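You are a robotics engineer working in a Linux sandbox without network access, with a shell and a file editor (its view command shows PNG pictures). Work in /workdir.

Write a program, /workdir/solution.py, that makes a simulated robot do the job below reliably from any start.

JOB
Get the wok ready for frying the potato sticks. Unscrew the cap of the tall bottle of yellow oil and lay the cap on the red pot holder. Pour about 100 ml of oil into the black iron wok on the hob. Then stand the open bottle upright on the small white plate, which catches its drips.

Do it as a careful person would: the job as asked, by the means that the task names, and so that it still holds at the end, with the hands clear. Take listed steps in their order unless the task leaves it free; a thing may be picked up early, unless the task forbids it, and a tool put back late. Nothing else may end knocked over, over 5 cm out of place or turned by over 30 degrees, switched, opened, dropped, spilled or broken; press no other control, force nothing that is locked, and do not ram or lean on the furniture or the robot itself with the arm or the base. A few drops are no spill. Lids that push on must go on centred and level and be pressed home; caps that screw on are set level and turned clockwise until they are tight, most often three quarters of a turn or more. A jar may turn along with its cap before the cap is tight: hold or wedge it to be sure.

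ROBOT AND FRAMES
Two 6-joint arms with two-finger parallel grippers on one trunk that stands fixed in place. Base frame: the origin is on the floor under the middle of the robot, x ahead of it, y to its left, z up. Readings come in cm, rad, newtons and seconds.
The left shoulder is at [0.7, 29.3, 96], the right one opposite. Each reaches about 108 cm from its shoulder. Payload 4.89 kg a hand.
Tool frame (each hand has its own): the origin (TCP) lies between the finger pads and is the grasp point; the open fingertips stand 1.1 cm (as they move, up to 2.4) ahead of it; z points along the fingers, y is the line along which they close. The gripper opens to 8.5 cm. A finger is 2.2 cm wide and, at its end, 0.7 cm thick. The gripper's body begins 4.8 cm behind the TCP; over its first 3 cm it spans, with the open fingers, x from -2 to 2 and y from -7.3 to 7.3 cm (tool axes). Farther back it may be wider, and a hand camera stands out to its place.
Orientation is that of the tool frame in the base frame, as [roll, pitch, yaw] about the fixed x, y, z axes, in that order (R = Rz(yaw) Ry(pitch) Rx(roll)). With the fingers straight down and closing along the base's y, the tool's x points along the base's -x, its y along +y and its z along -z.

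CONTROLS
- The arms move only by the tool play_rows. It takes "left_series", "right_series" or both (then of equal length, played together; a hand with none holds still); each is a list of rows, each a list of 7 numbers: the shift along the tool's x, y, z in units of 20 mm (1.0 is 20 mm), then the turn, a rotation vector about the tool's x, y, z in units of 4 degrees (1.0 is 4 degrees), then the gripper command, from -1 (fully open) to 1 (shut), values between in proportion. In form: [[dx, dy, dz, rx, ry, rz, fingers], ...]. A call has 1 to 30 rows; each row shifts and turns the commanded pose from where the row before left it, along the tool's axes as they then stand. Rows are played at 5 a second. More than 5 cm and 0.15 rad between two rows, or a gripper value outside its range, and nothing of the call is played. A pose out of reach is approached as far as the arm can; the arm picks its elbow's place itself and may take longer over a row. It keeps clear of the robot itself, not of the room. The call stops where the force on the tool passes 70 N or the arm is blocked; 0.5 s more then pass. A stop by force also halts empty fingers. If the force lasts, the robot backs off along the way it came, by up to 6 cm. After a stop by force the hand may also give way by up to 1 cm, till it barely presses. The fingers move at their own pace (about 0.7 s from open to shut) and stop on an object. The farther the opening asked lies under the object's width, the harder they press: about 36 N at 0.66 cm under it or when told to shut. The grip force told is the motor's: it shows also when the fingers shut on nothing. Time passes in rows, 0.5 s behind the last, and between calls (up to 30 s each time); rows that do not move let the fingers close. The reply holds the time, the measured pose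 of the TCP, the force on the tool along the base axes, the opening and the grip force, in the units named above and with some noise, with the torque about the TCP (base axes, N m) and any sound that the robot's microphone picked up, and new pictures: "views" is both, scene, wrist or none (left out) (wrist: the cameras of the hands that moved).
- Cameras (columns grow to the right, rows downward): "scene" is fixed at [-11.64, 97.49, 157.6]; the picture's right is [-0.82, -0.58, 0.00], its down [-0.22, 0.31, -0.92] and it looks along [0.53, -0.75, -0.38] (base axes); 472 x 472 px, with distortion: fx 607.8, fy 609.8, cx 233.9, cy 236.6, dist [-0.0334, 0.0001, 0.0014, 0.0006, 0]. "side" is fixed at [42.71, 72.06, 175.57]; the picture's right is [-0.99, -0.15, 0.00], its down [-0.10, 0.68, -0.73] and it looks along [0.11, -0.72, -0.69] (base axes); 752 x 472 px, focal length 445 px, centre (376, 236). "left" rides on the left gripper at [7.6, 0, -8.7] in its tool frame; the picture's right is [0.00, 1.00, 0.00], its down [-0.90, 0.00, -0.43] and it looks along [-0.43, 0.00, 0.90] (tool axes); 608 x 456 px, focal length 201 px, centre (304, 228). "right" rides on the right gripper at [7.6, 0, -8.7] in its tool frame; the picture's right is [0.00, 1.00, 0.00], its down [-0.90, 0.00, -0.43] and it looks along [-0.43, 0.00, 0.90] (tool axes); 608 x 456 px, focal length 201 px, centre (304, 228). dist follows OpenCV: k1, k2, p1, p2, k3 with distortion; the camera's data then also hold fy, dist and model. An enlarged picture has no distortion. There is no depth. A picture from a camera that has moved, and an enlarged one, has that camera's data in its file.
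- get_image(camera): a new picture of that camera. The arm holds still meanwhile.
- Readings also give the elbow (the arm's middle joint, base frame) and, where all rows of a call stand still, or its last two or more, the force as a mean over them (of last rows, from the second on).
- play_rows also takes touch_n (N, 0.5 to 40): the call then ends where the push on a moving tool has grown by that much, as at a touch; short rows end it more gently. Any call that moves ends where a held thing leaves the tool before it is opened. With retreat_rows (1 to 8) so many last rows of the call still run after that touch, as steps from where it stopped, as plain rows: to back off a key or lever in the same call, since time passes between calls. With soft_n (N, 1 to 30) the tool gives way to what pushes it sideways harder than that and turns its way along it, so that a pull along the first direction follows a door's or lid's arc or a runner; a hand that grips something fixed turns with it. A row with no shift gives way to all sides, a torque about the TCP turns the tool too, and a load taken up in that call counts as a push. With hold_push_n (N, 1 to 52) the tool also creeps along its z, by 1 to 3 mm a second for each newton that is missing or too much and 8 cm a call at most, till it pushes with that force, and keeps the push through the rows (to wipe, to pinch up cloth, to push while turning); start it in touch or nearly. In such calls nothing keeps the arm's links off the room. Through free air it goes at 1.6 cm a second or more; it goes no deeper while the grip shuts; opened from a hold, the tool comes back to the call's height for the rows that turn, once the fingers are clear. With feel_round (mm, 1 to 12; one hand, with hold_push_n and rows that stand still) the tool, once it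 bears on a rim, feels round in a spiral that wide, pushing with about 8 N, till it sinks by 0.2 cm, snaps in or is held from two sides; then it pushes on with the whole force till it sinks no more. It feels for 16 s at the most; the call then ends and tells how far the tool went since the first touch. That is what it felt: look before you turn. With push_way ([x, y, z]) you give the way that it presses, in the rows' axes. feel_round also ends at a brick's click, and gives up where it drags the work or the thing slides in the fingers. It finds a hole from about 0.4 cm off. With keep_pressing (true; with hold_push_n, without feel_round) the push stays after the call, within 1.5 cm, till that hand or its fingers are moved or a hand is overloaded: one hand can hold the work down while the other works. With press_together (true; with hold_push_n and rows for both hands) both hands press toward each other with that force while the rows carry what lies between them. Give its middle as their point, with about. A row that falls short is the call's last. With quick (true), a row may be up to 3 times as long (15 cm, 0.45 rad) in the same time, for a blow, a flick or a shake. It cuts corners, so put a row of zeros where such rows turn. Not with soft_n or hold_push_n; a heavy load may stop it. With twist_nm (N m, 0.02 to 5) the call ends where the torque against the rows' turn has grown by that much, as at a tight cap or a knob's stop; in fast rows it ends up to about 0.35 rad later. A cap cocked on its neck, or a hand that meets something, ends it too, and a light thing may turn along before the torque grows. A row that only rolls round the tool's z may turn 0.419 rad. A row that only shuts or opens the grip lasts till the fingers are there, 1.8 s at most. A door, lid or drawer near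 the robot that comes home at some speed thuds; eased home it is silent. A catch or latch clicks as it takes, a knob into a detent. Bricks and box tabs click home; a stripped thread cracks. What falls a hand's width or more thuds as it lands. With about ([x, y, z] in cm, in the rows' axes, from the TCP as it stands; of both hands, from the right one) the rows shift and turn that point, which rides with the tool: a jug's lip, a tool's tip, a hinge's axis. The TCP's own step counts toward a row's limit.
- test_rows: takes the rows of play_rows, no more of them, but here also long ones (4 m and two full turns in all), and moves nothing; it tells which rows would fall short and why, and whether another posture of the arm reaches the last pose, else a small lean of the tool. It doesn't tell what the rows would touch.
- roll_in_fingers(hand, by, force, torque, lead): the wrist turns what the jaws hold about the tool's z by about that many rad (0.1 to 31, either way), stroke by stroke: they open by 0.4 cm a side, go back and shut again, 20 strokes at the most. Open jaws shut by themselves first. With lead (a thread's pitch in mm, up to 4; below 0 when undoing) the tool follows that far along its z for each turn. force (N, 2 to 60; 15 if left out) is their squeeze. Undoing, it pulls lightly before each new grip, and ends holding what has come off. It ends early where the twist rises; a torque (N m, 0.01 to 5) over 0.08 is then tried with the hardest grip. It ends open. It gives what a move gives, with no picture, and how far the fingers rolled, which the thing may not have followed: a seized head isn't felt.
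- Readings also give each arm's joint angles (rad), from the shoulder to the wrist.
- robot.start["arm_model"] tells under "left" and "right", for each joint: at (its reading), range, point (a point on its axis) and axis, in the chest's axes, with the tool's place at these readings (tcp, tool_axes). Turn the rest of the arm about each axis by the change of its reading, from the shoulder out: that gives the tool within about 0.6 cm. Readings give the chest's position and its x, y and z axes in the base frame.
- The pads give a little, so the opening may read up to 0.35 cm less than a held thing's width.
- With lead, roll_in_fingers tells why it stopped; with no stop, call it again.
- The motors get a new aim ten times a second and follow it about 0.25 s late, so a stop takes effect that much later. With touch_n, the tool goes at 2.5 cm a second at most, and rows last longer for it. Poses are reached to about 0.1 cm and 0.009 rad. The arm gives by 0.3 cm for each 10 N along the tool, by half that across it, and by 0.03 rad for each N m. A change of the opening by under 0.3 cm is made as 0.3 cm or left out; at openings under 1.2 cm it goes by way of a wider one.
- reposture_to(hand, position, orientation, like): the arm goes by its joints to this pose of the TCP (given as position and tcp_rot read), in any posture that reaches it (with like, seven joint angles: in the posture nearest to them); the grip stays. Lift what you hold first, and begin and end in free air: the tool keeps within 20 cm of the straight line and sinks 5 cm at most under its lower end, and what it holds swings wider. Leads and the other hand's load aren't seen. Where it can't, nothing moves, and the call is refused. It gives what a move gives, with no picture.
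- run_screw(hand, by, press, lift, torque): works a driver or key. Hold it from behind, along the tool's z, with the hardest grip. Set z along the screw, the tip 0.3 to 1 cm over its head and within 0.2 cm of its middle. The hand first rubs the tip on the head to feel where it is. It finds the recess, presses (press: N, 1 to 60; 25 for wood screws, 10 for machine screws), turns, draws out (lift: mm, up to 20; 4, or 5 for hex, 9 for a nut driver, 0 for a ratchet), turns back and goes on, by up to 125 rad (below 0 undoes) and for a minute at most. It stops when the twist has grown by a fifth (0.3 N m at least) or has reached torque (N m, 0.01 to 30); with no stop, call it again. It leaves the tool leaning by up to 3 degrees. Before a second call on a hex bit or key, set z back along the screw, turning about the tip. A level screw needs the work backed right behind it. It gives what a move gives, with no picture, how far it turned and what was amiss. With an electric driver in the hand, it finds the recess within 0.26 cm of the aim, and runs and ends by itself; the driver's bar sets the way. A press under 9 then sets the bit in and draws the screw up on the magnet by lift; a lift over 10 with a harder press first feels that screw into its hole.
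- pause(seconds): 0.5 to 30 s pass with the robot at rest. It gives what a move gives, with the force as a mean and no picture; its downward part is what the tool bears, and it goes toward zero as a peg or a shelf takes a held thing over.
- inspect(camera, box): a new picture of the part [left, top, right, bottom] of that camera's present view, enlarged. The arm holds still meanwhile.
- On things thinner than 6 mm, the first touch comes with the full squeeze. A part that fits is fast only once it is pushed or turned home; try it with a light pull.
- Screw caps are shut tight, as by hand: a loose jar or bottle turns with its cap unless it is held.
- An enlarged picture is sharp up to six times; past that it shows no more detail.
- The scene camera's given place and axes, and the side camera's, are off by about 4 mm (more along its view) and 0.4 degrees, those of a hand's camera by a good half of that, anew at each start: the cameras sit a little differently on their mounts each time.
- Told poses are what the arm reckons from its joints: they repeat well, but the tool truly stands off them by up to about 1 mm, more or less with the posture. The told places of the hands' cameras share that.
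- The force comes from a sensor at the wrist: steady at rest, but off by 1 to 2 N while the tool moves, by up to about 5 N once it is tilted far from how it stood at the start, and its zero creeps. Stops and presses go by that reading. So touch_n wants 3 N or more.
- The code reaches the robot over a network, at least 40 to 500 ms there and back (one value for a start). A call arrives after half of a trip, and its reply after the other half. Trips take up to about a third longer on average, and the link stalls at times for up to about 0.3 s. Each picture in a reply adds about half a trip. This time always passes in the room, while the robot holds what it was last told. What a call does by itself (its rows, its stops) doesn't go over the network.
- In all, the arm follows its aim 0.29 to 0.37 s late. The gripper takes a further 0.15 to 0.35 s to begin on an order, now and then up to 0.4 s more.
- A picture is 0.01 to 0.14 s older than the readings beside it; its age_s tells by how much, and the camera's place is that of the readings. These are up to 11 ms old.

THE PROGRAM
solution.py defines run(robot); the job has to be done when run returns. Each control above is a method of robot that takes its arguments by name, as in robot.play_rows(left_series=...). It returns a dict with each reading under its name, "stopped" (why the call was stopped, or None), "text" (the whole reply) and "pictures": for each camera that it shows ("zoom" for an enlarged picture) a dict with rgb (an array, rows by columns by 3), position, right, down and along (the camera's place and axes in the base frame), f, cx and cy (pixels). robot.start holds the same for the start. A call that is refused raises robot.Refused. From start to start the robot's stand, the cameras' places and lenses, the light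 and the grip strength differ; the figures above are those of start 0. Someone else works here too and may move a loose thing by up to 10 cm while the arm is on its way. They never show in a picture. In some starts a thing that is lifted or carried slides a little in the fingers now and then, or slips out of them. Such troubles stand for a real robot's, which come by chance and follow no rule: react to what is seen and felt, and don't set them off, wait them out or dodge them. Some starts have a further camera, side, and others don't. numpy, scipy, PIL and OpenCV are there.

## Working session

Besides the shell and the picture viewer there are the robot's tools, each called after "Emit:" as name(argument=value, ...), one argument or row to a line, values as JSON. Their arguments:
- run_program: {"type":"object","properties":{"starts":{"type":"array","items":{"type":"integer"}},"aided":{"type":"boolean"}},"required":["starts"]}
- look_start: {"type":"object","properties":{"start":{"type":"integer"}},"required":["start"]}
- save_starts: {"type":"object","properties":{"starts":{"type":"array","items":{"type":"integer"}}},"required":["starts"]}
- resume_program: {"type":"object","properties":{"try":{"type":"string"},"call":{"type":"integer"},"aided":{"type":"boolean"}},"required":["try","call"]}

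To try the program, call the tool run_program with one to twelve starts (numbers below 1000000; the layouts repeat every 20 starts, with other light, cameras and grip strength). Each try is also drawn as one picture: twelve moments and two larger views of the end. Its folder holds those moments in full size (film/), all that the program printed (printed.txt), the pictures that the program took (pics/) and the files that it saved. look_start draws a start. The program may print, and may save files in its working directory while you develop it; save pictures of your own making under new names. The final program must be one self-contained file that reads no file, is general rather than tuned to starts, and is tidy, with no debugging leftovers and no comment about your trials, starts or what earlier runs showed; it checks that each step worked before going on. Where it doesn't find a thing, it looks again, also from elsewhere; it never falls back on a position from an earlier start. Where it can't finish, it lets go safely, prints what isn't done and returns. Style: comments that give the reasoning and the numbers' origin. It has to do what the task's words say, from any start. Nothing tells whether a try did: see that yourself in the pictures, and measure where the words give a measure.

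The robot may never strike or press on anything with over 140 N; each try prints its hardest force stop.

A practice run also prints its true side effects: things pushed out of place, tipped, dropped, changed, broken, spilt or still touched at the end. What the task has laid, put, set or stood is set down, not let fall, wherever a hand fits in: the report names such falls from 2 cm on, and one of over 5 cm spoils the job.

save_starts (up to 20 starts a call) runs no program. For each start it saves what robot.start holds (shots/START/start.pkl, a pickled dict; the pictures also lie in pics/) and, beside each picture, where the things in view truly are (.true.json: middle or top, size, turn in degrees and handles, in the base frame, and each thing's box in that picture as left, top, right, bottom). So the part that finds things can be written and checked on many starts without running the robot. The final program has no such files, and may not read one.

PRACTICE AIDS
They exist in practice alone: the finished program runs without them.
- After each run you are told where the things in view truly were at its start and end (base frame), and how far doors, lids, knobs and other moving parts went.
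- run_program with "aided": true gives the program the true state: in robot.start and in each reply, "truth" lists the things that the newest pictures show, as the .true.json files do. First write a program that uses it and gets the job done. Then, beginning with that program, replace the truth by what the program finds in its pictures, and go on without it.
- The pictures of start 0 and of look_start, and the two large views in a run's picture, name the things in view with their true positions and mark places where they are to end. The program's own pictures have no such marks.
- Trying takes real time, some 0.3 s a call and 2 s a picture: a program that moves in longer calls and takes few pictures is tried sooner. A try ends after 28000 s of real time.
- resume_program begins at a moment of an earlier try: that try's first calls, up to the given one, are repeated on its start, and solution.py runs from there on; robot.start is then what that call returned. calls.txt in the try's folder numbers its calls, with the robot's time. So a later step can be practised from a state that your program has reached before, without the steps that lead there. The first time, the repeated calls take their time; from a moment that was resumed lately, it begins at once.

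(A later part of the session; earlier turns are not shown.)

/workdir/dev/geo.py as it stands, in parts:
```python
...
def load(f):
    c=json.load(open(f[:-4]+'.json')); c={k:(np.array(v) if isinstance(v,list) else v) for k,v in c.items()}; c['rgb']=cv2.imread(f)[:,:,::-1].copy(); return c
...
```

```bash
cd /workdir; for R in $(ls -d runs/* | tail -4); do echo == $R; grep -E 'MOVED|INHAND|WEIGHT|LOSS|stopped|reach|Error|roll_in' $R/printed.txt | cut -c1-220; grep POUR $R/printed.txt | tail -1; done
```

```text
== runs/008_start1
  INHAND grip [2.09  0.012 0.203] 0 -90.0 7.56
  WEIGHT 5.6000000000000005
  INHAND lift [ 2.061 -0.018  0.152] 1 -89.0 7.56
20 play_rows t 28.1 {'stopped': "stopped in row 12 (left hand): the force on the tool changed by as much as was asked; the commanded pose now lies on the row's line, as far along as the tool got", 'stopped in row 12 (lef
  INHAND down [2.118 0.014 0.234] 0 -89.0 7.56
27 roll_in_fingers t 61.0 {'stopped': 'it has come off its thread and is still held', 'fingers rolled': -6.283, 'strokes': 3}
  INHAND unscrewed [2.03  0.007 0.153] 1 -89.0 7.56
36 play_rows t 73.9 {'stopped': "stopped in row 7 (right hand): the force on the tool changed by as much as was asked; the commanded pose now lies on the row's line, as far along as the tool got", 'stopped in row 7 (righ
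  INHAND up [ 2.089 -0.039  0.228] 0 -89.0 7.56
  INHAND atwok [ 2.12  -0.042  0.247] 0 -90.0 7.56
  INHAND pour [ 2.022 -0.073  0.2  ] 89 -69.0 7.59
  LOSS 0.6699999999999999
  INHAND back [2.12  0.021 0.164] 0 -89.0 7.56
  INHAND overplate [ 2.04 -0.04  0.16] 0 -89.0 7.56
110 play_rows t 177.0 {'stopped': "stopped in row 8 (left hand): the force on the tool changed by as much as was asked; the commanded pose now lies on the row's line, as far along as the tool got", 'stopped in row 8 (lef
  INHAND set [2.041 0.011 0.182] 0 -89.0 7.56
  POUR 89.0 -4.94 -4.73
== runs/008_start2
  INHAND grip [ 2.139 -0.034  0.173] 0 -90.0 7.55
  WEIGHT 6.13
  INHAND lift [ 2.1   -0.064  0.076] 0 -90.0 7.55
20 play_rows t 35.4 {'stopped': "stopped in row 12 (left hand): the force on the tool changed by as much as was asked; the commanded pose now lies on the row's line, as far along as the tool got", 'stopped in row 12 (lef
  INHAND down [ 2.13  -0.013  0.158] 1 -90.0 7.55
27 roll_in_fingers t 71.5 {'stopped': 'it has come off its thread and is still held', 'fingers rolled': -6.283, 'strokes': 3}
  INHAND unscrewed [ 2.05  -0.013  0.096] 1 -90.0 7.55
36 play_rows t 86.6 {'stopped': "stopped in row 4 (right hand): the force on the tool changed by as much as was asked; the commanded pose now lies on the row's line, as far along as the tool got", 'stopped in row 4 (righ
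  INHAND up [ 2.1   -0.105  0.114] 1 -90.0 7.55
  INHAND atwok [ 1.68  -0.076  0.013] 0 -87.0 7.52
  INHAND pour [ 1.747  0.107 -0.011] 88 -41.0 7.55
  LOSS 0.23999999999999977
  INHAND back [ 1.69  -0.007  0.024] 0 -87.0 7.52
  INHAND overplate [ 1.22   0.021 -0.035] 0 -86.0 7.52
106 play_rows t 205.2 {'stopped': "stopped in row 4 (left hand): the force on the tool changed by as much as was asked; the commanded pose now lies on the row's line, as far along as the tool got", 'stopped in row 4 (lef
  INHAND set [ 0.839 -0.089 -0.134] 0 -86.0 7.52
  POUR 87.5 -1.67 -1.42
== runs/008_start3
  INHAND grip [2.08  0.052 0.073] 0 -91.0 7.56
  WEIGHT 5.43
  INHAND lift [2.11  0.01  0.146] 0 -91.0 7.56
20 play_rows t 29.2 {'stopped': "stopped in row 12 (left hand): the force on the tool changed by as much as was asked; the commanded pose now lies on the row's line, as far along as the tool got", 'stopped in row 12 (lef
  INHAND down [2.17  0.09  0.091] 0 -91.0 7.56
27 roll_in_fingers t 62.0 {'stopped': 'it has come off its thread and is still held', 'fingers rolled': -6.283, 'strokes': 3}
  INHAND unscrewed [2.14  0.097 0.036] 0 -91.0 7.56
36 play_rows t 75.7 {'stopped': "stopped in row 7 (right hand): the force on the tool changed by as much as was asked; the commanded pose now lies on the row's line, as far along as the tool got", 'stopped in row 7 (righ
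  INHAND up [2.13  0.026 0.035] 0 -91.0 7.56
  INHAND atwok [2.11  0.094 0.026] 0 -91.0 7.56
  INHAND pour [ 2.17  -0.017  0.041] 91 152.0 7.56
  LOSS 0.73
  INHAND back [2.16  0.075 0.074] 0 -91.0 7.56
  INHAND overplate [ 2.05 -0.01  0.06] 0 -91.0 7.56
114 play_rows t 193.2 {'stopped': "stopped in row 8 (left hand): the force on the tool changed by as much as was asked; the commanded pose now lies on the row's line, as far along as the tool got", 'stopped in row 8 (lef
  INHAND set [2.15  0.021 0.097] 0 -91.0 7.56
  POUR 90.5 -1.72 -1.36
== runs/008_start4
  INHAND grip [2.149 0.041 0.138] 0 -90.0 7.52
  WEIGHT 4.95
  INHAND lift [ 2.06  -0.071  0.16 ] 0 -90.0 7.52
20 play_rows t 30.2 {'stopped': "stopped in row 12 (left hand): the force on the tool changed by as much as was asked; the commanded pose now lies on the row's line, as far along as the tool got", 'stopped in row 12 (lef
  INHAND down [ 2.17  -0.06   0.114] 0 -90.0 7.52
27 roll_in_fingers t 64.3 {'stopped': 'it has come off its thread and is still held', 'fingers rolled': -6.109, 'strokes': 3}
  INHAND unscrewed [ 2.089 -0.079  0.165] 0 -90.0 7.52
36 play_rows t 77.5 {'stopped': "stopped in row 7 (right hand): the force on the tool changed by as much as was asked; the commanded pose now lies on the row's line, as far along as the tool got", 'stopped in row 7 (righ
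  INHAND up [ 2.14  -0.009  0.175] 0 -90.0 7.52
  INHAND atwok [ 2.16  -0.025  0.138] 0 -91.0 7.52
  INHAND pour [ 1.999 -0.079  0.194] 91 144.0 7.56
  LOSS 0.9699999999999989
  INHAND back [ 2.16  -0.006  0.109] 0 -91.0 7.52
  INHAND overplate [ 2.06  -0.02   0.137] 0 -90.0 7.52
114 play_rows t 193.2 {'stopped': "stopped in row 9 (left hand): the force on the tool changed by as much as was asked; the commanded pose now lies on the row's line, as far along as the tool got", 'stopped in row 9 (lef
  INHAND set [ 2.11  -0.05   0.166] 0 -90.0 7.52
  POUR 90.5 -9.02 -8.74
```

```bash
cd /workdir; cat > dev/quiet.py <<'E'
import builtins, warnings
warnings.filterwarnings('ignore')
_log=open('log.txt','w')
def print(*a,**k): builtins.print(*a,file=_log,flush=True)
E
cat dev/quiet.py dev/lib0.py dev/e6.py > solution.py
```

```text
(no output)
```

Emit:
run_program(
  starts=[5,6,7,8,9,10,11,12],
  aided=true,
)

```text
start 5: the program ran to its end; ended at 223 s after 121 calls; force stops 0; side effects: none; picture: runs/009_start5/film.png
truly, at the start (base frame, cm): sunflower oil bottle middle [65.0, 7.0, 103.6], turned -90.0 degrees; iron wok middle [84.0, -23.5, 100.0], turned 38.0 degrees; side plate middle [61.0, 27.0, 91.0], turned -90.0 degrees; lid middle [65.0, 7.0, 116.7], turned -90.0 degrees
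truly, at the end (base frame, cm): sunflower oil bottle middle [61.0, 27.0, 104.3], turned -90.0 degrees; iron wok middle [84.0, -23.5, 100.0], turned 38.0 degrees; side plate middle [61.0, 27.0, 91.0], turned -90.0 degrees; potato stick middle [79.0, 17.5, 93.3], turned 58.0 degrees; lid middle [55.9, -20.1, 91.9], turned 90.0 degrees; potato stick middle [81.1, 14.5, 92.9], turned -2.0 degrees; potato stick middle [81.9, 16.7, 92.3], turned -23.0 degrees; potato stick middle [80.6, 12.7, 92.2], turned -17.0 degrees; potato stick middle [81.9, 15.8, 92.0], turned -21.0 degrees; potato stick middle [82.6, 18.2, 92.0], turned -22.0 degrees; pot holder middle [56.0, -20.0, 90.6], turned 0.0 degrees; scalloped glass bowl middle [82.0, 15.5, 92.6], turned -90.0 degrees; potato stick middle [81.3, 13.6, 91.9], turned -15.0 degrees; potato stick middle [82.5, 14.5, 92.1], turned -19.0 degrees; potato stick middle [81.7, 11.5, 92.5], turned -5.0 degrees; potato stick middle [83.9, 18.8, 92.1], turned -26.0 degrees
truly, parts that move: top drawer slides from 0 (shut) to 475 (open) mm: 0 at the start, 0 to 0 on the way, 0 at the end; right lid clamp turns from 0 (shut) to 115 (open) degrees: -0 at the start, -0 to -0 on the way, -0 at the end; front lid clamp turns from 0 (shut) to 115 (open) degrees: -0 at the start, -0 to -0 on the way, -0 at the end

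start 6: the program ran to its end; ended at 194 s after 117 calls; force stops 0; side effects: none; picture: runs/009_start6/film.png
truly, at the start (base frame, cm): sunflower oil bottle middle [60.0, 7.0, 103.6], turned -90.0 degrees; iron wok middle [79.0, -23.5, 100.0], turned 38.0 degrees; side plate middle [56.0, 27.0, 91.0], turned -90.0 degrees; lid middle [60.0, 7.0, 116.7], turned -90.0 degrees; pot holder middle [51.0, -20.0, 90.6], turned 0.0 degrees
truly, at the end (base frame, cm): sunflower oil bottle middle [56.1, 27.0, 104.3], turned -91.0 degrees; iron wok middle [79.0, -23.5, 100.0], turned 38.0 degrees; side plate middle [56.0, 27.0, 91.0], turned -90.0 degrees; potato stick middle [74.0, 17.5, 93.3], turned 58.0 degrees; lid middle [51.0, -20.0, 92.0], turned 89.0 degrees; pot holder middle [51.0, -20.0, 90.6], turned 0.0 degrees; potato stick middle [76.1, 14.5, 92.9], turned -2.0 degrees; potato stick middle [76.9, 16.7, 92.3], turned -23.0 degrees; potato stick middle [75.6, 12.7, 92.2], turned -17.0 degrees; potato stick middle [76.9, 15.8, 92.0], turned -21.0 degrees; scalloped glass bowl middle [77.0, 15.5, 92.6], turned -90.0 degrees; potato stick middle [76.3, 13.6, 91.9], turned -15.0 degrees; potato stick middle [77.5, 14.5, 92.1], turned -19.0 degrees; potato stick middle [76.7, 11.5, 92.5], turned -5.0 degrees; potato stick middle [78.9, 18.8, 92.1], turned -26.0 degrees; potato stick middle [79.1, 16.7, 92.3], turned -21.0 degrees
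truly, parts that move: top drawer slides from 0 (shut) to 475 (open) mm: 0 at the start, 0 to 0 on the way, 0 at the end; right lid clamp turns from 0 (shut) to 115 (open) degrees: -0 at the start, -0 to -0 on the way, -0 at the end; front lid clamp turns from 0 (shut) to 115 (open) degrees: -0 at the start, -0 to -0 on the way, -0 at the end

start 7: the program ran to its end; ended at 188 s after 121 calls; force stops 0; side effects: none; picture: runs/009_start7/film.png
truly, at the start (base frame, cm): sunflower oil bottle middle [65.0, 2.0, 103.6], turned -90.0 degrees; iron wok middle [84.0, -28.5, 100.0], turned 38.0 degrees; side plate middle [61.0, 22.0, 91.0], turned -90.0 degrees; lid middle [65.0, 2.0, 116.7], turned -90.0 degrees; pot holder middle [56.0, -25.0, 90.6], turned 0.0 degrees
truly, at the end (base frame, cm): sunflower oil bottle middle [61.3, 22.0, 104.3], turned -94.0 degrees; iron wok middle [84.0, -28.5, 100.0], turned 38.0 degrees; side plate middle [61.0, 22.0, 91.0], turned -90.0 degrees; potato stick middle [79.0, 12.5, 93.3], turned 58.0 degrees; lid middle [55.9, -25.0, 91.9], turned 78.0 degrees; potato stick middle [81.1, 9.5, 92.9], turned -2.0 degrees; potato stick middle [81.9, 11.7, 92.3], turned -23.0 degrees; potato stick middle [80.6, 7.7, 92.2], turned -17.0 degrees; potato stick middle [81.9, 10.8, 92.0], turned -21.0 degrees; potato stick middle [82.6, 13.2, 92.0], turned -22.0 degrees; scalloped glass bowl middle [82.0, 10.5, 92.6], turned -90.0 degrees; pot holder middle [56.0, -25.0, 90.6], turned 0.0 degrees; potato stick middle [81.3, 8.6, 91.9], turned -15.0 degrees; potato stick middle [82.5, 9.5, 92.1], turned -19.0 degrees; potato stick middle [81.7, 6.5, 92.5], turned -5.0 degrees; potato stick middle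 [83.9, 13.8, 92.1], turned -26.0 degrees
truly, parts that move: top drawer slides from 0 (shut) to 475 (open) mm: 0 at the start, 0 to 0 on the way, 0 at the end; right lid clamp turns from 0 (shut) to 115 (open) degrees: -0 at the start, -0 to -0 on the way, -0 at the end

start 8: the program ran to its end; ended at 180 s after 121 calls; force stops 0; side effects: none; picture: runs/009_start8/film.png
truly, at the start (base frame, cm): sunflower oil bottle middle [65.0, 7.0, 103.6], turned -90.0 degrees; iron wok middle [84.0, -23.5, 100.0], turned 38.0 degrees; side plate middle [61.0, 27.0, 91.0], turned -90.0 degrees; lid middle [65.0, 7.0, 116.7], turned -90.0 degrees; pot holder middle [56.0, -20.0, 90.6], turned 0.0 degrees
truly, at the end (base frame, cm): sunflower oil bottle middle [61.1, 27.1, 104.3], turned -90.0 degrees; iron wok middle [84.0, -23.5, 100.0], turned 38.0 degrees; side plate middle [61.0, 27.0, 91.0], turned -90.0 degrees; potato stick middle [79.0, 17.5, 93.3], turned 58.0 degrees; lid middle [56.0, -19.9, 92.0], turned 103.0 degrees; potato stick middle [81.1, 14.5, 92.9], turned -2.0 degrees; potato stick middle [81.9, 16.7, 92.3], turned -23.0 degrees; potato stick middle [81.9, 15.8, 92.0], turned -21.0 degrees; pot holder middle [56.0, -20.0, 90.6], turned 0.0 degrees; scalloped glass bowl middle [82.0, 15.5, 92.6], turned -90.0 degrees; potato stick middle [81.3, 13.6, 91.9], turned -15.0 degrees; potato stick middle [82.5, 14.5, 92.1], turned -19.0 degrees; potato stick middle [81.7, 11.5, 92.5], turned -5.0 degrees; potato stick middle [83.9, 18.8, 92.1], turned -26.0 degrees; potato stick middle [84.1, 16.7, 92.3], turned -21.0 degrees; right lid clamp middle [85.1, 46.8, 107.8], turned to -0.0 degrees (shut 0.0, open 115.0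)
truly, parts that move: top drawer slides from 0 (shut) to 475 (open) mm: 0 at the start, 0 to 0 on the way, 0 at the end; right lid clamp turns from 0 (shut) to 115 (open) degrees: -0 at the start, -0 to -0 on the way, -0 at the end; front lid clamp turns from 0 (shut) to 115 (open) degrees: -0 at the start, -0 to -0 on the way, -0 at the end

start 9: the program ran to its end; ended at 184 s after 117 calls; force stops 0; side effects: none; picture: runs/009_start9/film.png
truly, at the start (base frame, cm): sunflower oil bottle middle [65.0, 2.0, 103.6], turned -90.0 degrees; iron wok middle [84.0, -28.5, 100.0], turned 38.0 degrees; side plate middle [61.0, 22.0, 91.0], turned -90.0 degrees; lid middle [65.0, 2.0, 116.7], turned -90.0 degrees; pot holder middle [56.0, -25.0, 90.6], turned 0.0 degrees
truly, at the end (base frame, cm): sunflower oil bottle middle [61.0, 22.0, 104.3], turned -90.0 degrees; iron wok middle [84.0, -28.5, 100.0], turned 38.0 degrees; side plate middle [61.0, 22.0, 91.0], turned -90.0 degrees; potato stick middle [79.0, 12.5, 93.3], turned 58.0 degrees; lid middle [56.1, -25.1, 92.0], turned 90.0 degrees; pot holder middle [56.0, -25.0, 90.6], turned 0.0 degrees; potato stick middle [81.1, 9.5, 92.9], turned -2.0 degrees; potato stick middle [81.9, 11.7, 92.3], turned -23.0 degrees; potato stick middle [80.6, 7.7, 92.2], turned -17.0 degrees; potato stick middle [81.9, 10.8, 92.0], turned -20.0 degrees; potato stick middle [82.6, 13.2, 92.0], turned -22.0 degrees; scalloped glass bowl middle [82.0, 10.5, 92.6], turned -90.0 degrees; potato stick middle [81.3, 8.7, 91.9], turned -15.0 degrees; potato stick middle [83.3, 15.3, 91.3], turned -15.0 degrees; potato stick middle [82.5, 9.5, 92.1], turned -19.0 degrees; potato stick middle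 [81.7, 6.5, 92.5], turned -5.0 degrees
truly, parts that move: top drawer slides from 0 (shut) to 475 (open) mm: 0 at the start, 0 to 0 on the way, 0 at the end

start 10: the program ran to its end; ended at 224 s after 121 calls; force stops 0; side effects: none; picture: runs/009_start10/film.png
truly, at the start (base frame, cm): sunflower oil bottle middle [65.0, 7.0, 103.6], turned -90.0 degrees; iron wok middle [84.0, -23.5, 100.0], turned 38.0 degrees; side plate middle [61.0, 27.0, 91.0], turned -90.0 degrees; lid middle [65.0, 7.0, 116.7], turned -90.0 degrees
truly, at the end (base frame, cm): sunflower oil bottle middle [61.0, 27.0, 104.3], turned -89.0 degrees; iron wok middle [84.0, -23.5, 100.0], turned 38.0 degrees; side plate middle [61.0, 27.0, 91.0], turned -90.0 degrees; potato stick middle [79.0, 17.5, 93.3], turned 58.0 degrees; lid middle [56.0, -20.0, 92.0], turned 90.0 degrees; potato stick middle [81.1, 14.5, 92.9], turned -2.0 degrees; potato stick middle [81.9, 16.7, 92.3], turned -23.0 degrees; potato stick middle [80.6, 12.7, 92.2], turned -17.0 degrees; potato stick middle [81.9, 15.8, 92.0], turned -21.0 degrees; potato stick middle [82.6, 18.2, 92.0], turned -22.0 degrees; pot holder middle [56.0, -20.0, 90.6], turned 0.0 degrees; scalloped glass bowl middle [82.0, 15.5, 92.6], turned -90.0 degrees; potato stick middle [81.3, 13.6, 91.9], turned -15.0 degrees; potato stick middle [82.5, 14.5, 92.1], turned -19.0 degrees; potato stick middle [81.7, 11.5, 92.5], turned -5.0 degrees; potato stick middle [83.9, 18.8, 92.1], turned -26.0 degrees
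truly, parts that move: top drawer slides from 0 (shut) to 475 (open) mm: 0 at the start, 0 to 0 on the way, 0 at the end; right lid clamp turns from 0 (shut) to 115 (open) degrees: -0 at the start, -0 to -0 on the way, -0 at the end

start 11: the program ran to its end; ended at 175 s after 117 calls; force stops 0; side effects: none; picture: runs/009_start11/film.png
truly, at the start (base frame, cm): sunflower oil bottle middle [65.0, 2.0, 103.6], turned -90.0 degrees; iron wok middle [84.0, -28.5, 100.0], turned 38.0 degrees; side plate middle [61.0, 22.0, 91.0], turned -90.0 degrees; lid middle [65.0, 2.0, 116.7], turned -90.0 degrees
truly, at the end (base frame, cm): sunflower oil bottle middle [61.0, 21.9, 104.3], turned -89.0 degrees; iron wok middle [84.0, -28.5, 100.0], turned 38.0 degrees; side plate middle [61.0, 22.0, 91.0], turned -90.0 degrees; potato stick middle [79.0, 12.5, 93.3], turned 58.0 degrees; lid middle [56.1, -25.0, 92.0], turned 91.0 degrees; potato stick middle [81.1, 9.5, 92.9], turned -2.0 degrees; potato stick middle [81.9, 11.7, 92.3], turned -23.0 degrees; potato stick middle [80.6, 7.7, 92.2], turned -17.0 degrees; potato stick middle [81.9, 10.8, 92.0], turned -21.0 degrees; pot holder middle [56.0, -25.0, 90.6], turned 0.0 degrees; scalloped glass bowl middle [82.0, 10.5, 92.6], turned -90.0 degrees; potato stick middle [81.3, 8.6, 91.9], turned -15.0 degrees; potato stick middle [82.5, 9.5, 92.1], turned -19.0 degrees; potato stick middle [81.7, 6.5, 92.5], turned -5.0 degrees; potato stick middle [83.9, 13.8, 92.1], turned -26.0 degrees; potato stick middle [84.1, 11.7, 92.3], turned -21.0 degrees
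truly, parts that move: top drawer slides from 0 (shut) to 475 (open) mm: 0 at the start, 0 to 0 on the way, 0 at the end; right lid clamp turns from 0 (shut) to 115 (open) degrees: -0 at the start, -0 to -0 on the way, -0 at the end; front lid clamp turns from 0 (shut) to 115 (open) degrees: -0 at the start, -0 to -0 on the way, -0 at the end

start 12: the program ran to its end; ended at 197 s after 117 calls; force stops 0; side effects: none; picture: runs/009_start12/film.png
truly, at the start (base frame, cm): sunflower oil bottle middle [65.0, 7.0, 103.6], turned -90.0 degrees; iron wok middle [84.0, -23.5, 100.0], turned 38.0 degrees; side plate middle [61.0, 27.0, 91.0], turned -90.0 degrees; lid middle [65.0, 7.0, 116.7], turned -90.0 degrees
truly, at the end (base frame, cm): sunflower oil bottle middle [61.0, 27.0, 104.3], turned -90.0 degrees; iron wok middle [84.0, -23.5, 100.0], turned 38.0 degrees; side plate middle [61.0, 27.0, 91.0], turned -90.0 degrees; potato stick middle [79.0, 17.5, 93.3], turned 58.0 degrees; lid middle [56.1, -19.9, 92.0], turned 79.0 degrees; potato stick middle [81.1, 14.5, 92.9], turned -2.0 degrees; potato stick middle [81.9, 16.7, 92.3], turned -23.0 degrees; potato stick middle [80.6, 12.7, 92.2], turned -17.0 degrees; potato stick middle [81.9, 15.8, 92.0], turned -20.0 degrees; pot holder middle [56.0, -20.0, 90.6], turned 0.0 degrees; scalloped glass bowl middle [82.0, 15.5, 92.6], turned -90.0 degrees; potato stick middle [81.3, 13.7, 91.9], turned -15.0 degrees; potato stick middle [82.5, 14.5, 92.1], turned -19.0 degrees; potato stick middle [81.7, 11.5, 92.5], turned -5.0 degrees; potato stick middle [83.9, 18.9, 92.1], turned -26.0 degrees; potato stick middle [84.1, 16.8, 92.3], turned -21.0 degrees
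truly, parts that move: top drawer slides from 0 (shut) to 475 (open) mm: 0 at the start, 0 to 0 on the way, 0 at the end; right lid clamp turns from 0 (shut) to 115 (open) degrees: -0 at the start, -0 to -0 on the way, -0 at the end; front lid clamp turns from 0 (shut) to 115 (open) degrees: -0 at the start, -0 to -0 on the way, -0 at the end
```

```bash
cd /workdir; cat > dev/sum0.sh <<'E'
for R in "$@"; do echo == $R $(grep -E 'WEIGHT|LOSS' $R/log.txt | cut -c1-14) $(grep POUR $R/log.txt | tail -1); grep -E 'MOVED|stopped|reach|Error' $R/log.txt | grep -v 'changed by as much\|come off its' | cut -c1-260; grep INHAND $R/log.txt | tr -d '[]' | awk '{printf "%s:%.1f/%.1f/%s/%s ",$2,$3,$5,$6,$7} END{print ""}'; done
E
bash dev/sum0.sh runs/009_*
```

```text
== runs/009_start10 WEIGHT 5.97 LOSS 1.15 POUR 90.5 -2.19 -1.79
grip:2.2/-0.0/0/-90.0 lift:2.1/0.0/0/-89.0 down:2.1/0.0/0/-90.0 unscrewed:2.2/0.0/0/-90.0 up:2.1/-0.0/0/-90.0 atwok:2.2/-0.1/0/-89.0 pour:2.1/-0.0/91/53.0 back:2.1/-0.0/0/-90.0 overplate:2.1/0.0/0/-90.0 set:2.1/-0.0/1/-90.0 
== runs/009_start11 WEIGHT 6.08 LOSS 1.29 POUR 89.0 -6.97 -6.65
grip:2.2/0.1/0/-90.0 lift:2.1/-0.0/1/-90.0 down:2.2/-0.0/1/-90.0 unscrewed:2.1/-0.0/0/-90.0 up:2.2/0.0/0/-90.0 atwok:2.1/-0.0/1/-90.0 pour:2.2/-0.0/89/-73.0 back:2.1/0.0/1/-90.0 overplate:2.1/0.1/1/-90.0 set:2.1/0.0/1/-89.0 
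== runs/009_start12 WEIGHT 5.98 LOSS 0.59999 POUR 89.0 -7.16 -6.86
grip:2.2/0.1/0/-90.0 lift:2.1/0.1/1/-90.0 down:2.2/0.1/0/-90.0 unscrewed:2.2/0.1/0/-90.0 up:2.1/0.0/0/-90.0 atwok:2.2/0.1/1/-90.0 pour:2.1/0.1/89/-102.0 back:2.2/0.1/0/-90.0 overplate:2.1/0.1/0/-90.0 set:1.5/-0.3/1/-90.0 
== runs/009_start5 WEIGHT 4.79 LOSS 0.83000 POUR 90.5 0.08 0.34
grip:2.2/0.1/1/-90.0 lift:2.1/0.1/1/-90.0 down:2.2/0.1/0/-90.0 unscrewed:2.1/0.1/0/-90.0 up:2.1/0.1/0/-90.0 atwok:2.1/0.0/1/-90.0 pour:2.2/0.1/90/47.0 back:2.1/0.0/0/-90.0 overplate:2.1/0.1/1/-90.0 set:2.1/0.1/0/-90.0 
== runs/009_start6 WEIGHT 5.87 LOSS 1.29 POUR 89.0 -2.84 -2.47
grip:2.1/0.1/0/-91.0 lift:2.0/0.1/1/-91.0 down:2.1/0.1/0/-91.0 unscrewed:2.1/0.1/1/-91.0 up:2.1/0.1/1/-91.0 atwok:2.1/0.1/1/-91.0 pour:2.2/0.1/90/-145.0 back:2.1/0.0/1/-91.0 overplate:2.0/0.1/0/-91.0 set:2.1/0.1/0/-91.0 
== runs/009_start7 WEIGHT 5.77 LOSS 0.80000 POUR 90.5 -4.71 -4.33
grip:2.2/0.2/0/-91.0 lift:2.2/0.3/1/-91.0 down:2.1/0.2/1/-91.0 unscrewed:2.1/0.2/0/-91.0 up:2.1/0.2/1/-91.0 atwok:2.1/0.2/0/-91.0 pour:1.5/0.1/91/169.0 back:1.5/0.1/0/-94.0 overplate:1.4/0.1/0/-94.0 set:1.5/0.0/1/-94.0 
== runs/009_start8 WEIGHT 3.82 LOSS 0.56999 POUR 90.5 -6.6 -6.37
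grip:2.2/0.2/1/-90.0 lift:2.2/0.2/1/-89.0 down:2.2/0.2/1/-89.0 unscrewed:2.1/0.2/0/-89.0 up:2.1/0.2/0/-89.0 atwok:2.1/0.3/1/-90.0 pour:2.2/0.2/90/25.0 back:2.1/0.2/1/-89.0 overplate:2.1/0.2/0/-89.0 set:2.2/0.2/1/-89.0 
== runs/009_start9 WEIGHT 5.350 LOSS 0.91999 POUR 89.0 -6.22 -6.05
grip:2.2/-0.0/0/-90.0 lift:-0.2/-0.1/0/-90.0 down:-0.2/-0.0/0/-90.0 unscrewed:-0.2/-0.0/0/-90.0 up:-0.4/-0.3/1/-90.0 atwok:-0.4/-0.3/1/-90.0 pour:-0.5/-0.2/89/-89.0 back:-0.4/-0.2/1/-90.0 overplate:-0.9/-0.5/1/-90.0 set:-0.8/-0.5/1/-90.0 
```

```bash
cd /workdir; grep -n -A8 'INHAND grip' runs/009_start9/log.txt | cut -c1-200; cat > dev/snaps.py <<'E'
import pickle, glob, sys, cv2, numpy as np
def snaps(tag,pat='runs/00[89]_*'):
    out=[]
    for f in sorted(glob.glob(f'/workdir/{pat}/snap_*_{tag}.pkl'),key=lambda f:(int(f.split('start')[1].split('/')[0]),f)):
        d=pickle.load(open(f,'rb')); d['id']=f.split('/')[-2]; d['start']=int(f.split('start')[1].split('/')[0]); out.append(d)
    return out
def sheet(ims,n,h,out='/workdir/dev/v.png',labels=None):
    ims=[cv2.resize(np.ascontiguousarray(i),(int(i.shape[1]*h/i.shape[0]),h),interpolation=cv2.INTER_AREA if i.shape[0]>h else cv2.INTER_CUBIC) for i in ims]
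    ims=[np.dstack([i]*3) if i.ndim==2 else i for i in ims]
    for i,l in zip(ims,labels or []): cv2.putText(i,str(l),(3,14),0,0.5,(255,0,0),1)
    rows=[np.hstack(ims[i:i+n]) for i in range(0,len(ims),n)]; w=max(r.shape[1] for r in rows)
    cv2.imwrite(out,np.vstack([np.pad(r,((0,0),(0,w-r.shape[1]),(0,0))) for r in rows])[:,:,::-1])
E
python3 - <<'E'
import sys; sys.path.insert(0,'dev')
from snaps import *
ims=[];lab=[]
for a,b,c in zip(snaps('level'),snaps('level0'),snaps('level1')):
    if a['start'] in (1,2,4,5,7,8,9,10):
        for d in (a,b,c): ims.append(d['views'][0]['rgb']); lab.append(d['start'])
sheet(ims,6,240,labels=lab)
E
```

```text
13:  INHAND grip [ 2.19   0.029 -0.005] 0 -90.0 7.6
14-17 play_rows t 22.6 {}
15-     left [65.07, 1.98, 105.36] [-2.297, -1.569, -0.845] F [1.1, 1.6, -7.1] [0.0, 1.91, -1.74] T [-0.02, -0.36, -0.2] w 7.6 37.6 q [0.599, 0.419, 0.0, 1.67, 0.515, -2.169, -0.002]
16-  WEIGHT 5.3500000000000005
17-  INHAND lift [-0.16 -0.02 -0.06] 0 -90.0 7.6
18-19 play_rows t 25.2 {}
19-     left [63.7, -1.78, 105.63] [-2.222, -1.569, -0.92] F [1.5, 1.9, -6.1] [1.16, 1.6, -7.19] T [-0.02, -0.21, -0.23] w 7.6 37.7 q [0.672, 0.461, 0.0, 1.599, 0.487, -2.243, 0.0]
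20-20 play_rows t 27.2 {'stopped': "stopped in row 7 (left hand): the force on the tool changed by as much as was asked; the commanded pose now lies on the row's line, as far along as the tool got", '
21-     left [63.71, -1.83, 103.86] [-1.262, -1.571, -1.88] F [1.7, 2.0, -5.0] [1.16, 1.6, -7.19] T [-0.05, -0.35, -0.23] w 7.6 38.0 q [0.674, 0.482, 0.0, 1.618, 0.531, -2.244, -0.002]
```

View /workdir/dev/v.png

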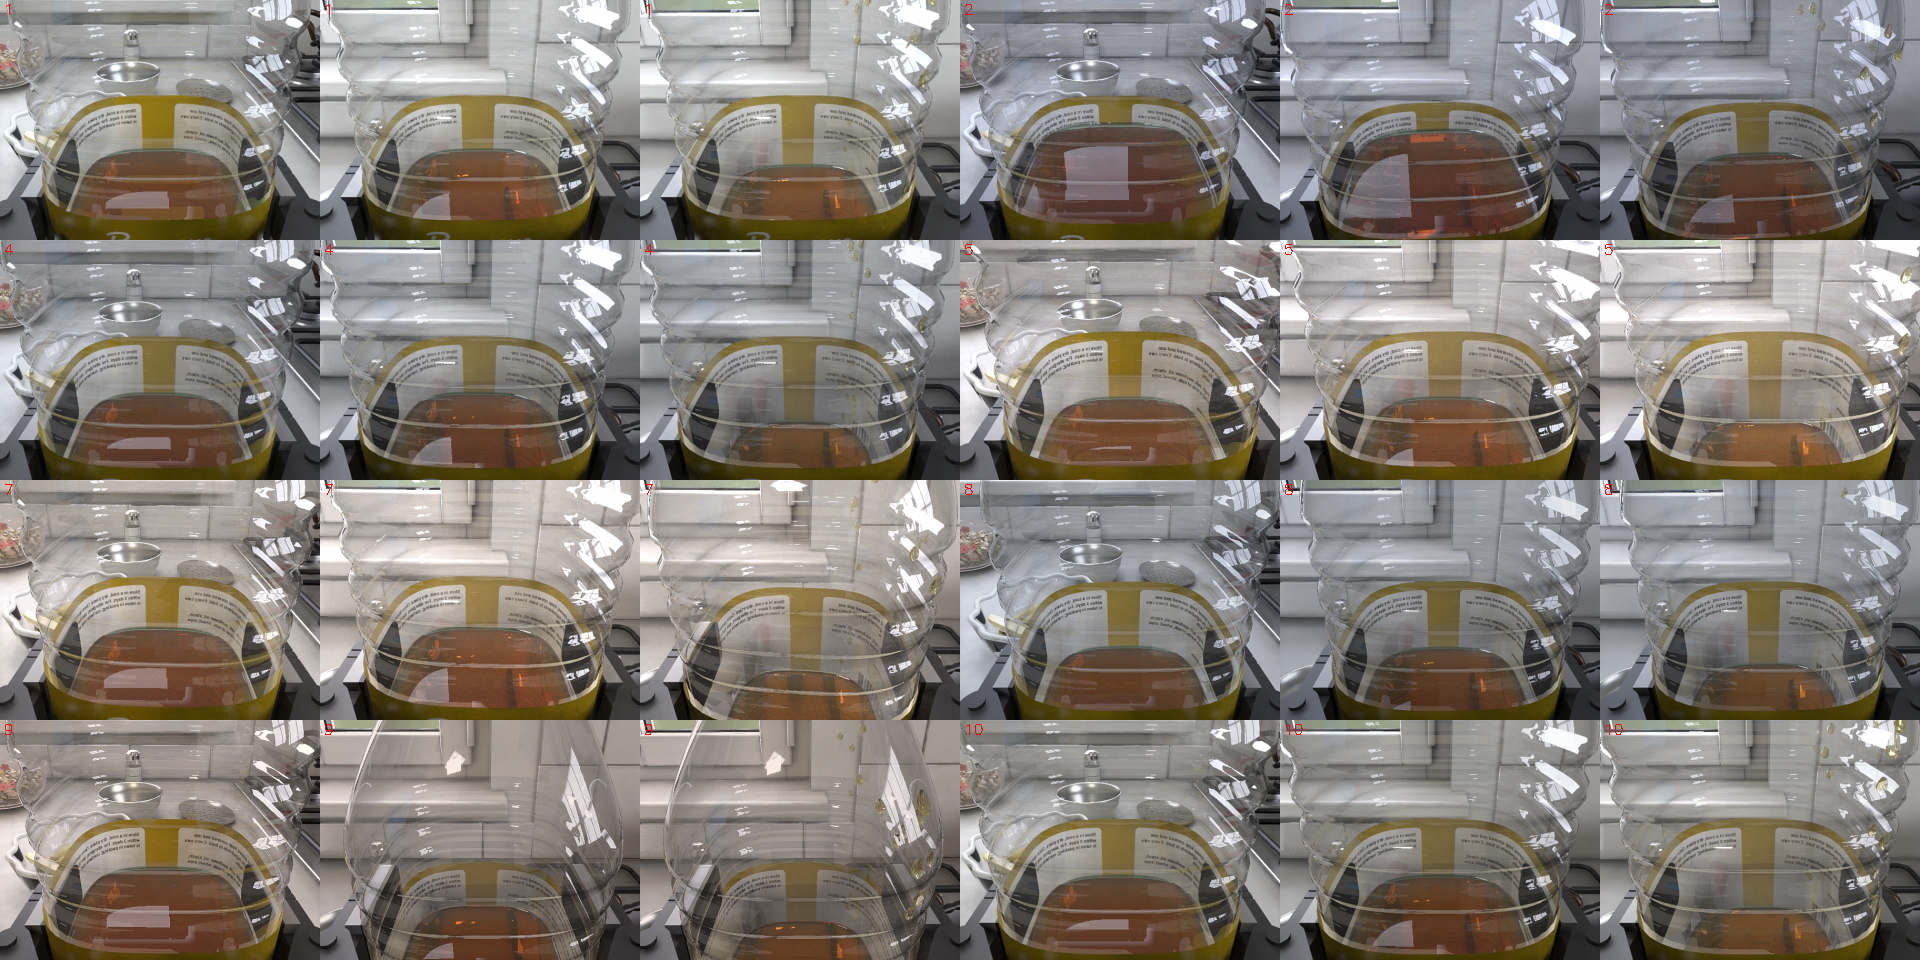

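```bash
cd /workdir; python3 - <<'E'
import sys; sys.path.insert(0,'dev')
from snaps import *
ims=[];lab=[]
for tag,st,vs in (('survey',5,(0,1)),('survey',2,(0,1)),('pre',5,(0,1)),('near',5,(0,)),('overcap',5,(0,)),('capoff',5,(0,)),('overholder',5,(0,)),('wok',5,(0,)),('poured',5,(0,)),('toplate',5,(0,)),('overplate',5,(0,1)),('end',5,(0,))):
    d=[d for d in snaps(tag) if d['start']==st][0]
    for v in vs: ims.append(d['views'][v]['rgb']); lab.append(f'{tag} {st} '+d['views'][v]['name'])
sheet(ims,4,360,labels=lab)
E
```

```text
(no output)
```

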